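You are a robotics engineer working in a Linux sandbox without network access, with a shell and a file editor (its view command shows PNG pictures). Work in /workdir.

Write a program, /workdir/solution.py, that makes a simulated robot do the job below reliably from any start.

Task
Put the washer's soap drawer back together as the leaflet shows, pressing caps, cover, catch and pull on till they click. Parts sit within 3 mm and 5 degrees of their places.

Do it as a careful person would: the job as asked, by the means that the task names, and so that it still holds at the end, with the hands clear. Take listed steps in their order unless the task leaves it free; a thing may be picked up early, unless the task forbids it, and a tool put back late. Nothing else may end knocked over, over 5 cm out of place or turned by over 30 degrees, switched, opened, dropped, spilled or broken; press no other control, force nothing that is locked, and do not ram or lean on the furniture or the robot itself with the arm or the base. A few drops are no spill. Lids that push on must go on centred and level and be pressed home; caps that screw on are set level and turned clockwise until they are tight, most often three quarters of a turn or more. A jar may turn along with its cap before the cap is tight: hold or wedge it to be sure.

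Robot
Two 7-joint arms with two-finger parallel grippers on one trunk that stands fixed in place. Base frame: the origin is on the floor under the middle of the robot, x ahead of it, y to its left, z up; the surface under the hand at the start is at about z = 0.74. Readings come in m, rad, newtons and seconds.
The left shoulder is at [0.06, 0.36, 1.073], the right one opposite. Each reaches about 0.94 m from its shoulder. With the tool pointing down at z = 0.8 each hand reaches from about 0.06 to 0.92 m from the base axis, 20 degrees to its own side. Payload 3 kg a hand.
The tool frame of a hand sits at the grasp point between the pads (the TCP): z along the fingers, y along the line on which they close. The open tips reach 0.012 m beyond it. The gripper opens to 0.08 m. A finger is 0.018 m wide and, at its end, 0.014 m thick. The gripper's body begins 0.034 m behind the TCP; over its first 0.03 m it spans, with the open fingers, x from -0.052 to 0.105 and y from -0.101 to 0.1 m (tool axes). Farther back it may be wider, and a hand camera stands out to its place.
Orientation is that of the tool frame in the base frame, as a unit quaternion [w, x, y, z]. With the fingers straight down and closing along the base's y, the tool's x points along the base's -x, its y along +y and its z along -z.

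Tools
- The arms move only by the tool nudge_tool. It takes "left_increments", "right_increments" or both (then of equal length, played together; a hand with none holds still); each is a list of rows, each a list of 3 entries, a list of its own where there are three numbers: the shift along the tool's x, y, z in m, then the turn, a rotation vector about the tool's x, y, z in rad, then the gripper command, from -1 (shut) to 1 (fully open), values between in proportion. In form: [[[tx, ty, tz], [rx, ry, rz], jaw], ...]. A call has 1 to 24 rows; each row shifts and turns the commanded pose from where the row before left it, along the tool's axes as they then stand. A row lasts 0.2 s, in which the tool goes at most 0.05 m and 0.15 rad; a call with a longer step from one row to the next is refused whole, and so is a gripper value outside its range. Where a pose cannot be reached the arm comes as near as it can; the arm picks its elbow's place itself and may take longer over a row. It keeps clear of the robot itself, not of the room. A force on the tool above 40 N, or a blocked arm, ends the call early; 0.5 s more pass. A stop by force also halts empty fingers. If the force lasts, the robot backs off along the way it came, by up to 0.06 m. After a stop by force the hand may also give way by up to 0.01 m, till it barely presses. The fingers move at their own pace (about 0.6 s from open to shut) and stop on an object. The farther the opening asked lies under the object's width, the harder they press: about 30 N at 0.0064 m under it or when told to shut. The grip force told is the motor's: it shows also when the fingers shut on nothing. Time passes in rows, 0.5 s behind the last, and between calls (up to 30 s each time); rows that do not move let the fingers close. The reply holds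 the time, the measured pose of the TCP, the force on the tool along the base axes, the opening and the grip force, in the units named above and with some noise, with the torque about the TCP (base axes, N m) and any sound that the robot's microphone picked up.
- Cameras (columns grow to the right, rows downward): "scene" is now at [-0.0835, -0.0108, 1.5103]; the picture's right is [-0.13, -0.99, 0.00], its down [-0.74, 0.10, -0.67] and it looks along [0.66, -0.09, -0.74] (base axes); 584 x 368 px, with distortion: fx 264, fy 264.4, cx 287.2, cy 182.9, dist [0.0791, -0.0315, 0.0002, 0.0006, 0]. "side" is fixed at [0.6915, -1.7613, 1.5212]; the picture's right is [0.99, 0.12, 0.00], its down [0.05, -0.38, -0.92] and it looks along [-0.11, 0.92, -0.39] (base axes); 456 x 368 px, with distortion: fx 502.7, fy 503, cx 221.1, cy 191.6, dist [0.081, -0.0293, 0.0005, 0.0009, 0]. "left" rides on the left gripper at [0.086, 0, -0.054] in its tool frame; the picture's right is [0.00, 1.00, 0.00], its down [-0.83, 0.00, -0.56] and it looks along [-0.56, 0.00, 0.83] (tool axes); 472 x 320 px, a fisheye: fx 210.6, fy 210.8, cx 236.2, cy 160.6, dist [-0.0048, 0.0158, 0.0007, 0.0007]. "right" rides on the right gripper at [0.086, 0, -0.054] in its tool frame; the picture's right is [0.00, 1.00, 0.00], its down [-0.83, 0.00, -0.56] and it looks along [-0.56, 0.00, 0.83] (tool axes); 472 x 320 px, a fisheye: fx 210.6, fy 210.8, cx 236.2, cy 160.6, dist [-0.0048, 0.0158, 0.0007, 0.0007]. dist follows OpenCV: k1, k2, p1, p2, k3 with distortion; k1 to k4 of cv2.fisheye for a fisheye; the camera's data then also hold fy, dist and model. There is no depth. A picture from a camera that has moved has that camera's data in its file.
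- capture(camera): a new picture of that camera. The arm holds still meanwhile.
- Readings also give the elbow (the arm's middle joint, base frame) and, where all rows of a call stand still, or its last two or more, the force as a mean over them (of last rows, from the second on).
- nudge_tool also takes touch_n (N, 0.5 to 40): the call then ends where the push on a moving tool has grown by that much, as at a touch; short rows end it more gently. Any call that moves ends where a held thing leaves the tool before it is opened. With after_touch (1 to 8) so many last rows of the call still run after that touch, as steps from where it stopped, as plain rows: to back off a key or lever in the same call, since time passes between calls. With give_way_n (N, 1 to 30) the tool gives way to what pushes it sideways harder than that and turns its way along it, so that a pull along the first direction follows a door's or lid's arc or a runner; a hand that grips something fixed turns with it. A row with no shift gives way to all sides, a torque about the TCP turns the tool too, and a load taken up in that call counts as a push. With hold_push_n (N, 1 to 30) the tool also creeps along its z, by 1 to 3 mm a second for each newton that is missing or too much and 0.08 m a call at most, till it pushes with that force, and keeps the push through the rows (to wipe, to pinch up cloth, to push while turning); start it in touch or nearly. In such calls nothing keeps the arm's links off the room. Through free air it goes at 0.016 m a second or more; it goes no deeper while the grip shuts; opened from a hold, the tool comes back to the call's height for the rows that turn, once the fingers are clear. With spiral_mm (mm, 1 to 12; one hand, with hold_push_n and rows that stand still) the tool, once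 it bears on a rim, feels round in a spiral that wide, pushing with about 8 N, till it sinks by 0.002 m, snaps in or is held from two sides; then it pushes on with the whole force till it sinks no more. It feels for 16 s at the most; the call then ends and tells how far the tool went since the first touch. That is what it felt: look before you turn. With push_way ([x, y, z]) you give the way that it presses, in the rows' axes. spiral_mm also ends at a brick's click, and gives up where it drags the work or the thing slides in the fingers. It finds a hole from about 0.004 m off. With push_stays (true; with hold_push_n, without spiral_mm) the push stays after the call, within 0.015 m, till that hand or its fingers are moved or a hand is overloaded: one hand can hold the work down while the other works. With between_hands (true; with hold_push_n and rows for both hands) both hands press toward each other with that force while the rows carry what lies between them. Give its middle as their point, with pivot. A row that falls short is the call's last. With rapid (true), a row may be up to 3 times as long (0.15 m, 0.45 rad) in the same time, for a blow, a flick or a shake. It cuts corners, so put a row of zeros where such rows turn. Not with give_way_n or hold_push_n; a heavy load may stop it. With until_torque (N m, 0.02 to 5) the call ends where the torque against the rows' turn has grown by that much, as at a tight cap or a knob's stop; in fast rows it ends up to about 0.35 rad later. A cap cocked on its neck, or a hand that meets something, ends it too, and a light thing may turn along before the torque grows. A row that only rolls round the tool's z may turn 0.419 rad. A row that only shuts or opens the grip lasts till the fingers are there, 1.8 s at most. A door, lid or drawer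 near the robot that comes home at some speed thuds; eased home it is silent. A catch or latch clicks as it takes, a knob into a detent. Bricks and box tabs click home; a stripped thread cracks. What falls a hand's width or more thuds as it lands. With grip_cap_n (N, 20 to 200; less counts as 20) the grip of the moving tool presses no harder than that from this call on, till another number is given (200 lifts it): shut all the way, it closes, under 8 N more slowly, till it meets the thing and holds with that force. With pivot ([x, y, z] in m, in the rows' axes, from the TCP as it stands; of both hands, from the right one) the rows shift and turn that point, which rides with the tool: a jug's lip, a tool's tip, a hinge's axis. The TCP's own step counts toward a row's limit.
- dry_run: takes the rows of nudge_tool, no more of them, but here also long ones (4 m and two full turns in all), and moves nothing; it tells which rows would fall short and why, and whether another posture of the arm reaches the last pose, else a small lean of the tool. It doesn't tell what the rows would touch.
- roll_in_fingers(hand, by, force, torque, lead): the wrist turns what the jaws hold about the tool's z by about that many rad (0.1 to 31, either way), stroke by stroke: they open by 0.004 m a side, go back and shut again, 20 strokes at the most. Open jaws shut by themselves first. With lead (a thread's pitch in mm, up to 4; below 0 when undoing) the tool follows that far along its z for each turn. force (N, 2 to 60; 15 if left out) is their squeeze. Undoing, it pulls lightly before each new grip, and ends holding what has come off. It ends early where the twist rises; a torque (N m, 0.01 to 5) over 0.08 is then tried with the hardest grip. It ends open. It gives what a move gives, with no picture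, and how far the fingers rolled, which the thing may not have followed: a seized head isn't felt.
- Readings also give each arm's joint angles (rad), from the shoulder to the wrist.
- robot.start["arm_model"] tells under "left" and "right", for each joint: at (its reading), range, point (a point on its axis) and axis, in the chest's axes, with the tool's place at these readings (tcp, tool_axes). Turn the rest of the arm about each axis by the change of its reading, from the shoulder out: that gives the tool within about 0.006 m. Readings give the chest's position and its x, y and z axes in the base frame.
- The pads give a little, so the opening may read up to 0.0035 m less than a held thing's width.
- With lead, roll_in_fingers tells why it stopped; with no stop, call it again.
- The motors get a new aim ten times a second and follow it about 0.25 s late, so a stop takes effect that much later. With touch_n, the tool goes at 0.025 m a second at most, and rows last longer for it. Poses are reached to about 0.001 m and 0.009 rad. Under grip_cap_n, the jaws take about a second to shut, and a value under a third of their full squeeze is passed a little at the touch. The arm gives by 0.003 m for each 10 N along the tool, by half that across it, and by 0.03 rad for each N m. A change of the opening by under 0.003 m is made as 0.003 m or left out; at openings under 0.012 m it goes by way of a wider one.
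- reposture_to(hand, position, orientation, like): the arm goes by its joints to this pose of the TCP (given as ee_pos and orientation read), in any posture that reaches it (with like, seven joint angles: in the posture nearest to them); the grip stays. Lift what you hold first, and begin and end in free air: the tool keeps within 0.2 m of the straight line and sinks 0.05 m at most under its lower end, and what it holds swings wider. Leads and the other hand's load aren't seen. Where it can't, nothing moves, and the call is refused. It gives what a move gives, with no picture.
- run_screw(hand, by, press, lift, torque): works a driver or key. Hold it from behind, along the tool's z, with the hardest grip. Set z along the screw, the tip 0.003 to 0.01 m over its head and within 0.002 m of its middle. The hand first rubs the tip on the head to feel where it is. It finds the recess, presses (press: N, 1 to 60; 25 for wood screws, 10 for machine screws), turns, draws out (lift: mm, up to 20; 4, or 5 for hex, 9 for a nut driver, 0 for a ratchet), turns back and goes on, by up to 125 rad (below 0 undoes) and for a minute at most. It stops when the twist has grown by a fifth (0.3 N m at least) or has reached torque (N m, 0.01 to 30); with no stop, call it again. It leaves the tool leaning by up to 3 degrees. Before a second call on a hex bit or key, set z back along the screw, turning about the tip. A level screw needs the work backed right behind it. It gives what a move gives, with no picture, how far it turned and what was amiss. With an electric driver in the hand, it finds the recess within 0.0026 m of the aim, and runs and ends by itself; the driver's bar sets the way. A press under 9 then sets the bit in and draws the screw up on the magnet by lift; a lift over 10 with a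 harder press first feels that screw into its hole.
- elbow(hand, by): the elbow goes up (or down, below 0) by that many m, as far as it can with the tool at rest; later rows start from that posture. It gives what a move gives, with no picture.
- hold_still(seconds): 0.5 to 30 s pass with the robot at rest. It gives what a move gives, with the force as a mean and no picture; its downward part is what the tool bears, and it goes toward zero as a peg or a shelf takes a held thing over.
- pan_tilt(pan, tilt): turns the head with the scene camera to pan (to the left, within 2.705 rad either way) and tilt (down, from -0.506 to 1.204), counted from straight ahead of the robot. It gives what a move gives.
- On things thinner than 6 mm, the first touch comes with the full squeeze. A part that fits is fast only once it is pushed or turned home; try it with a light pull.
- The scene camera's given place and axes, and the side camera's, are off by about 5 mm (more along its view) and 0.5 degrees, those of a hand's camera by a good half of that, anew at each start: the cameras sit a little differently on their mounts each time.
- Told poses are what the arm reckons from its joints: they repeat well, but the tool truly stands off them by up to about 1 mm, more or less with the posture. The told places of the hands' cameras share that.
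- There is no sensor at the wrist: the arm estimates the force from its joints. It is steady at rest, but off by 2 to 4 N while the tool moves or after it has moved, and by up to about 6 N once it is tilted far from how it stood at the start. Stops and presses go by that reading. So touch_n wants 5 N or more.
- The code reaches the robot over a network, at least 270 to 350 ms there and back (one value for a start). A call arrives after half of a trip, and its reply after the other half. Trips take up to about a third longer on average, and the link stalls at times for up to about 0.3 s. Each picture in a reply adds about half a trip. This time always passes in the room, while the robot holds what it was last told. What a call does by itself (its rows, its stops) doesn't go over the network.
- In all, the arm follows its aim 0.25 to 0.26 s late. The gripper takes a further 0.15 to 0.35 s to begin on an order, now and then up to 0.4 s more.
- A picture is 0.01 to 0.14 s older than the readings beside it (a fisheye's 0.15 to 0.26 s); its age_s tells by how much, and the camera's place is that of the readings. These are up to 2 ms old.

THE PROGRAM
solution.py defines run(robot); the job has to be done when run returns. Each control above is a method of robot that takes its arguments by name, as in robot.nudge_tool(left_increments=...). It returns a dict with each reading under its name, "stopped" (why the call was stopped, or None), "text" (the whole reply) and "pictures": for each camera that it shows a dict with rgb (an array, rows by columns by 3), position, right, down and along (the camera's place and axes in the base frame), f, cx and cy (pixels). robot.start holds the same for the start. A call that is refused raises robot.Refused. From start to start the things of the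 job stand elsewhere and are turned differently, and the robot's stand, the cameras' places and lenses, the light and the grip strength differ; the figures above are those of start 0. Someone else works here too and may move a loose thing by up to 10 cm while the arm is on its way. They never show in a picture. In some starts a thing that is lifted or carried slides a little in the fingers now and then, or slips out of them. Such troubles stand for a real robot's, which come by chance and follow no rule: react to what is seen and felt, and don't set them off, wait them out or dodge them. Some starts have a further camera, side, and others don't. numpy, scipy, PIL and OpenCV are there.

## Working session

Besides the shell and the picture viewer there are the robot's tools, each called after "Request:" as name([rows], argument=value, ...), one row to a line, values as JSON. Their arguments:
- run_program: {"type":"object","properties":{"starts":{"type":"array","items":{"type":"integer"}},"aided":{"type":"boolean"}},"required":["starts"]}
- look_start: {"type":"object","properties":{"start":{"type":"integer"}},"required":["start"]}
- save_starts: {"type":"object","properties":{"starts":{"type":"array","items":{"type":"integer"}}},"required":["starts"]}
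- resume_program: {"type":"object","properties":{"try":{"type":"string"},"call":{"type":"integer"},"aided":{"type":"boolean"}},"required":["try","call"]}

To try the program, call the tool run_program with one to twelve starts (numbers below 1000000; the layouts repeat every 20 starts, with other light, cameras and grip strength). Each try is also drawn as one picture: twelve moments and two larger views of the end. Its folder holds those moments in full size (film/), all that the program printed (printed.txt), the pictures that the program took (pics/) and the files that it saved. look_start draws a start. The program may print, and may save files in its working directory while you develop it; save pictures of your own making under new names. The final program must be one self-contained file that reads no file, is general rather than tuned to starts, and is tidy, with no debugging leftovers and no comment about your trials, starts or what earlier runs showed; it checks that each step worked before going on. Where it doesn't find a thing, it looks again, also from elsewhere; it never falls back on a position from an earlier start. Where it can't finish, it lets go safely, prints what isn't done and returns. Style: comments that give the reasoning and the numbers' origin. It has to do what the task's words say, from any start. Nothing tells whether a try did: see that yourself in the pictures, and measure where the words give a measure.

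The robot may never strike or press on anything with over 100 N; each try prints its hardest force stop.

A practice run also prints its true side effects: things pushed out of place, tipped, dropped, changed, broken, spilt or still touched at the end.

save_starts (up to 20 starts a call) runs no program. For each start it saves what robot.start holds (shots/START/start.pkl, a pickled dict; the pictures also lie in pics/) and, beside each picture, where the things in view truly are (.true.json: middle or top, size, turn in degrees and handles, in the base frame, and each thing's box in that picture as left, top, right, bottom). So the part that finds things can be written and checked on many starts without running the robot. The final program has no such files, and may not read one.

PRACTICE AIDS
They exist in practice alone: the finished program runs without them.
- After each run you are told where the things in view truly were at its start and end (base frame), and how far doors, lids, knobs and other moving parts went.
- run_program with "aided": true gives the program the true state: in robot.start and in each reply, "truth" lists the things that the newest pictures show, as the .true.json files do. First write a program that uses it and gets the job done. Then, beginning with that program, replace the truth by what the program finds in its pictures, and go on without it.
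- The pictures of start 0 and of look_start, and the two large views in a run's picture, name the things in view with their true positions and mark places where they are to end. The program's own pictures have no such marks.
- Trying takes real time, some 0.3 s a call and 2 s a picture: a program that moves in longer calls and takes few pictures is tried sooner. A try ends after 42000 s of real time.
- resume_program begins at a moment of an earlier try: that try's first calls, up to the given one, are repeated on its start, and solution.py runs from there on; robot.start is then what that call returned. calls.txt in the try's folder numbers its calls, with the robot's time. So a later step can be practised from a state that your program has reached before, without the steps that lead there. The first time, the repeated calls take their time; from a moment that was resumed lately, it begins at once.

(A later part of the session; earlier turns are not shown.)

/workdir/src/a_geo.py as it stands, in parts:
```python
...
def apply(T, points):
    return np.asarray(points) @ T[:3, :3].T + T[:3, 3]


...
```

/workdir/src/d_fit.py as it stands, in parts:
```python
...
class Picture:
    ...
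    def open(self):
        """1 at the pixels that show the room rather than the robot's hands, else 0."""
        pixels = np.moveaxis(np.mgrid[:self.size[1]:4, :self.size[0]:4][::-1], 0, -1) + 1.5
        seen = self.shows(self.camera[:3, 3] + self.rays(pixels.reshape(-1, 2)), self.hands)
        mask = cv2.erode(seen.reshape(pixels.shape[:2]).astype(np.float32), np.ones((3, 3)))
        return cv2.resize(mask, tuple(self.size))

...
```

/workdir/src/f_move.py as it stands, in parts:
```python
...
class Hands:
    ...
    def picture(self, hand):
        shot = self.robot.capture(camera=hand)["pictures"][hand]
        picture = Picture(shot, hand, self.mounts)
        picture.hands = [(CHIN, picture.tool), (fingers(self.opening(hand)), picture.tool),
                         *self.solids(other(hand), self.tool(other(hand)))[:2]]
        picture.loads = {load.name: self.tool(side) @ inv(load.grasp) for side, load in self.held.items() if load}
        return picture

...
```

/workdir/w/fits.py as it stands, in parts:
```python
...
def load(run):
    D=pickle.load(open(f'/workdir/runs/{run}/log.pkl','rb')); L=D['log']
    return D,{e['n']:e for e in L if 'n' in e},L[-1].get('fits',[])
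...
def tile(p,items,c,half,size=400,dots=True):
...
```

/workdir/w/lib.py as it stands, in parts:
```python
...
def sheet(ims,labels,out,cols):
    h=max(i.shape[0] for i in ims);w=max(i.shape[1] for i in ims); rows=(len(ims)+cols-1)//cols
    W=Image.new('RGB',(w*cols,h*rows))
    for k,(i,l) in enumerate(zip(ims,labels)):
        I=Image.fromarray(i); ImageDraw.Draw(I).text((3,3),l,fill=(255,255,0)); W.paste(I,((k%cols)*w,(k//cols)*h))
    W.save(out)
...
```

```bash
cd /workdir && sed -n 9,52p runs/013_start4/out.txt | cut -c1-210; echo; sed -n 9,32p runs/013_start16/out.txt | cut -c1-210; python3 w/fits.py 013_start4 49::0 54::-2 92 && cp w/m.png w/m1.png
```

```text
[32] survey rack:0.86/0.30 panel:0.92/0.77 insert:0.85/0.76 cover:0.88/0.53 green:0.77/0.33 gate:0.75/0.33 catch:0.85/0.30 cap1:0.77/0.75 cap2:0.76/0.64 divider:0.73/0.68 pull:0.87/0.54
  [36] locate divider 0.78/0.62 moved 1.1 up [0. 0. 1.] err [-0.6  1.4 -0.5]
  [36] off seat 163.8 up -4.1 21.1° clicked False presses 0
[36] pick divider
  [41] pick fit divider moved [-1.6  1.   0.7 -0.2  0.3 -0.3] sup [0.76] [382] err [0.7 0.2 0.2]
  [45] sink left 0.3 xy [0.1 0.6] 
  [46] close True 3.5 of 3.6
[47] CARRY divider left pitch 0>0 seat askew False width 4 open 28 t=178
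  [49] in fingers 0.64 off nominal [-2.5 -0.3 -0.2 -0.3  2.1  0.1] err [ 1.1  0.3 -0.1]
  [49] locate body 0.76/0.00 moved 1.6 up [ 0. -0.  1.] err [ 0.7  0.4 -0.5]
  [54] in fingers 0.72 off nominal [-0.2  0.2 -2.6 -1.1  0.4  0.2] err [-1.4  0.9  2.6]
  [54] align fit divider moved [ 2.3 -0.6 -2.8 -1.   0.1 -0.1] sup [0.62 0.7 ] [245 317] err [ 0.8 -0.3 -0.2]
  [54] align fit body moved [-0.   0.  -0.1 -0.1  0.  -0. ] sup [0.79 0.76] [539 775] err [ 0.7  0.4 -0.6]
  [57] in fingers 0.68 off nominal [-5.2  0.  -3.7 -0.3  0.7  0.2] err [ 3.5 -1.5  4.4]
  [57] align fit divider moved [ 0.7 -0.2 -3.2 -0.3  0.  -0.1] sup [0.64 0.53] [248 315] err [ 4.1 -1.8  1.2]
  [57] align fit body moved [-0.1  0.2  0.2 -0.  -0.1 -0. ] sup [0.78 0.76] [538 778] err [ 0.7  0.7 -0.4]
  [60] in fingers 0.67 off nominal [-5.4  0.1 -3.5 -0.3  0.6  0.2] err [ 3.9 -1.7  4.1]
  [60] align fit divider moved [ 0.9 -0.1 -3.4 -0.4 -0.1 -0.1] sup [0.64 0.52] [248 314] err [ 4.6 -2.1  0.7]
  [60] align fit body moved [ 0.3 -0.2 -0.3 -0.1 -0.   0. ] sup [0.79 0.75] [536 772] err [ 0.9  0.4 -0.7]
  [64] sink left 45.3 xy [0.2 0.7] stop
  [69] sink left 31.2 xy [ 0.5 -0.4] stop
  [74] sink left 29.1 xy [-0.8 -0. ] stop
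  [79] sink left 26.6 xy [ 0.4 -1. ] stop
  [84] sink left 25.6 xy [ 0.4 -0.8] stop
  [91] locate body 0.72/0.00 moved 0.7 up [ 0. -0.  1.] err [ 0.  -0.2 -0.6]
  [91] locate divider 0.50/0.49 moved 31.2 up [-0.03  0.    1.  ] err [-11.1 -27.9 -25.2]
  [91] off seat 31.1 up -0.6 16.5° clicked False presses 0
[91] pick divider
  [95] pick fit divider moved [-0.6 -0.2  0.1  0.3 -0.1 -0.6] sup [0.22] [270] err [-10.4 -27.6 -25.1]
[95] TROUBLE the divider has been moved in pick<advance<fit_part<run
[115] survey leaflet:0.89/0.00 body:0.75/0.00
[115] survey rack:0.88/0.00 panel:0.96/0.00 insert:0.89/0.00 cover:0.90/0.00 green:0.85/0.00 gate:0.79/0.00 catch:0.90/0.00 cap1:0.78/0.00 cap2:0.80/0.00 divider:0.41/0.38 pull:0.89/0.00
  [119] locate divider 0.46/0.44 moved 62.6 up [-0.   -0.04  1.  ] err [  42.3 -287.9  -35. ]
  [119] off seat 287.1 up -10.8 77.3° clicked False presses 0
[119] pick divider
  [123] pick fit divider moved [ 0.   0.6 -0.7 -0.   0.4 -0. ] sup [0.41] [171] err [  41.8 -287.6  -35.7]
  [127] sink left 0.3 xy [0.7 0.5] 
  [129] close False 28.1 of 3.6
[129] TROUBLE the grasp missed in pick<advance<fit_part<run
[150] survey leaflet:0.94/0.00 body:0.77/0.00
[150] survey rack:0.88/0.00 panel:0.88/0.00 insert:0.88/0.00 cover:0.92/0.00 green:0.83/0.00 gate:0.78/0.00 catch:0.89/0.00 cap1:0.74/0.00 cap2:0.73/0.00 divider:0.48/0.48 pull:0.91/0.00
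  [154] locate divider 0.48/0.43 moved 35.3 up [ 0.   -0.01  1.  ] err [  33.4 -321.2  -33.1]
  [154] off seat 319.9 up -8.6 77.3° clicked False presses 0
[154] pick divider

[32] survey rack:0.61/0.27 panel:0.84/0.72 insert:0.89/0.80 cover:0.88/0.37 green:0.85/0.28 gate:0.80/0.33 catch:0.83/0.44 cap1:0.79/0.67 cap2:0.67/0.65 divider:0.76/0.66 pull:0.91/0.45
  [37] locate divider 0.85/0.60 moved 3.0 up [ 0.01 -0.01  1.  ] err [ 0.6 -1.8 -1.5]
  [37] off seat 360.1 up 3.0 5.2° clicked False presses 0
[37] pick divider
  [41] pick fit divider moved [ 0.3  1.8  0.5  1.5 -0.2 -0.1] sup [0.42] [301] err [-0.2 -1.  -1. ]
  [45] sink left 0.6 xy [-0.   0.9] 
  [46] close True 3.3 of 3.6
[47] CARRY divider left pitch -1>0 seat askew False width 4 open 28 t=184
  [48] STOP stopped in row 24 (left hand): the held thing left the tool; the commanded pose is now the measured one
[48] TROUBLE the part slipped out of the fingers in play<follow<travel<align
[66] survey leaflet:0.89/0.00 body:0.68/0.00
[66] survey rack:0.88/0.00 panel:0.85/0.00 insert:0.87/0.00 cover:0.90/0.00 green:0.88/0.00 gate:0.78/0.00 catch:0.83/0.00 cap1:0.77/0.00 cap2:0.71/0.00 divider:0.43/0.42 pull:0.88/0.00
  [71] locate divider 0.44/0.38 moved 135.4 up [ 0.01 -1.    0.03] err [-180.2  893.   -59. ]
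  [71] off seat 932.4 up -35.3 93.1° clicked False presses 0
[71] pick insert
  [76] pick fit insert moved [-2.   0.4  2.4 -0.5  0.6  0.5] sup [0.2] [738] err [-0.7 -4.9  1.1]
[76] TROUBLE the insert has been moved in pick<advance<fit_part<run
[96] survey leaflet:0.91/0.00 body:0.71/0.00
[96] survey rack:0.85/0.00 panel:0.85/0.00 insert:0.87/0.00 cover:0.90/0.00 green:0.78/0.00 gate:0.75/0.00 catch:0.84/0.00 cap1:0.75/0.00 cap2:0.71/0.00 divider:0.43/0.36 pull:0.90/0.00
  [102] locate divider 0.56/0.38 moved 112.2 up [-0.    0.05  1.  ] err [ -25.7 -260.9  -37. ]
  [102] off seat 232.7 up -6.8 89.1° clicked False presses 0
[102] pick divider
  [108] pick fit divider moved [-3.3 -1.2 -0.5 -0.   0.1  0.9] sup [0.37] [313] err [ -22.4 -261.9  -37.5]
  [112] sink left -0.2 xy [ 0.4 -0. ] Traceback (most recent call last):
  File "/workdir/w/fits.py", line 26, in <module>
    f=[f for f in fits if f['n']==int(n)][int(i or -1)]
      ~~~~~~~~~~~~~~~~~~~~~~~~~~~~~~~~~~~^^^^^^^^^^^^^^
IndexError: list index out of range
```

```bash
cd /workdir && python3 - <<'EOF'
exec(open('/workdir/w/rp.py').read())
ims=[];lab=[]
for run,ns in(('013_start4',(59,60,87,91)),('013_start16',(56,60,64,66))):
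    D,calls,fits=load(run)
    caps=[n for n in calls if calls[n]['call']=='capture']
    for n in ns:
        n=min(caps,key=lambda c:abs(c-n)); f=[f for f in fits if f['n']<=max(n,60)][-1]; p=picture(calls,n,f['mounts'])
        ims.append(tile(p,[],apply(f['things']['body'],(0,0,0.05)),0.16,400)); lab.append(f'{run} {n}')
        print(n,[(t['centre'],t['yaw'],t['tilt']) for t in calls[n]['out']['truth'] if 'long' in t['name']])
sheet(ims,lab,'w/m.png',4)
EOF
```

```text
59 [([0.608, 0.005, 0.823], 154.0, 1)]
60 [([0.608, 0.005, 0.823], 154.0, 1)]
89 [([0.604, 0.006, 0.791], 155.0, 13)]
91 [([0.604, 0.006, 0.791], 155.0, 13)]
55 [([0.568, -0.103, 0.797], 76.0, 81)]
60 [([0.568, -0.103, 0.797], 76.0, 81)]
64 [([0.568, -0.103, 0.797], 76.0, 81)]
66 [([0.568, -0.103, 0.797], 76.0, 81)]
```

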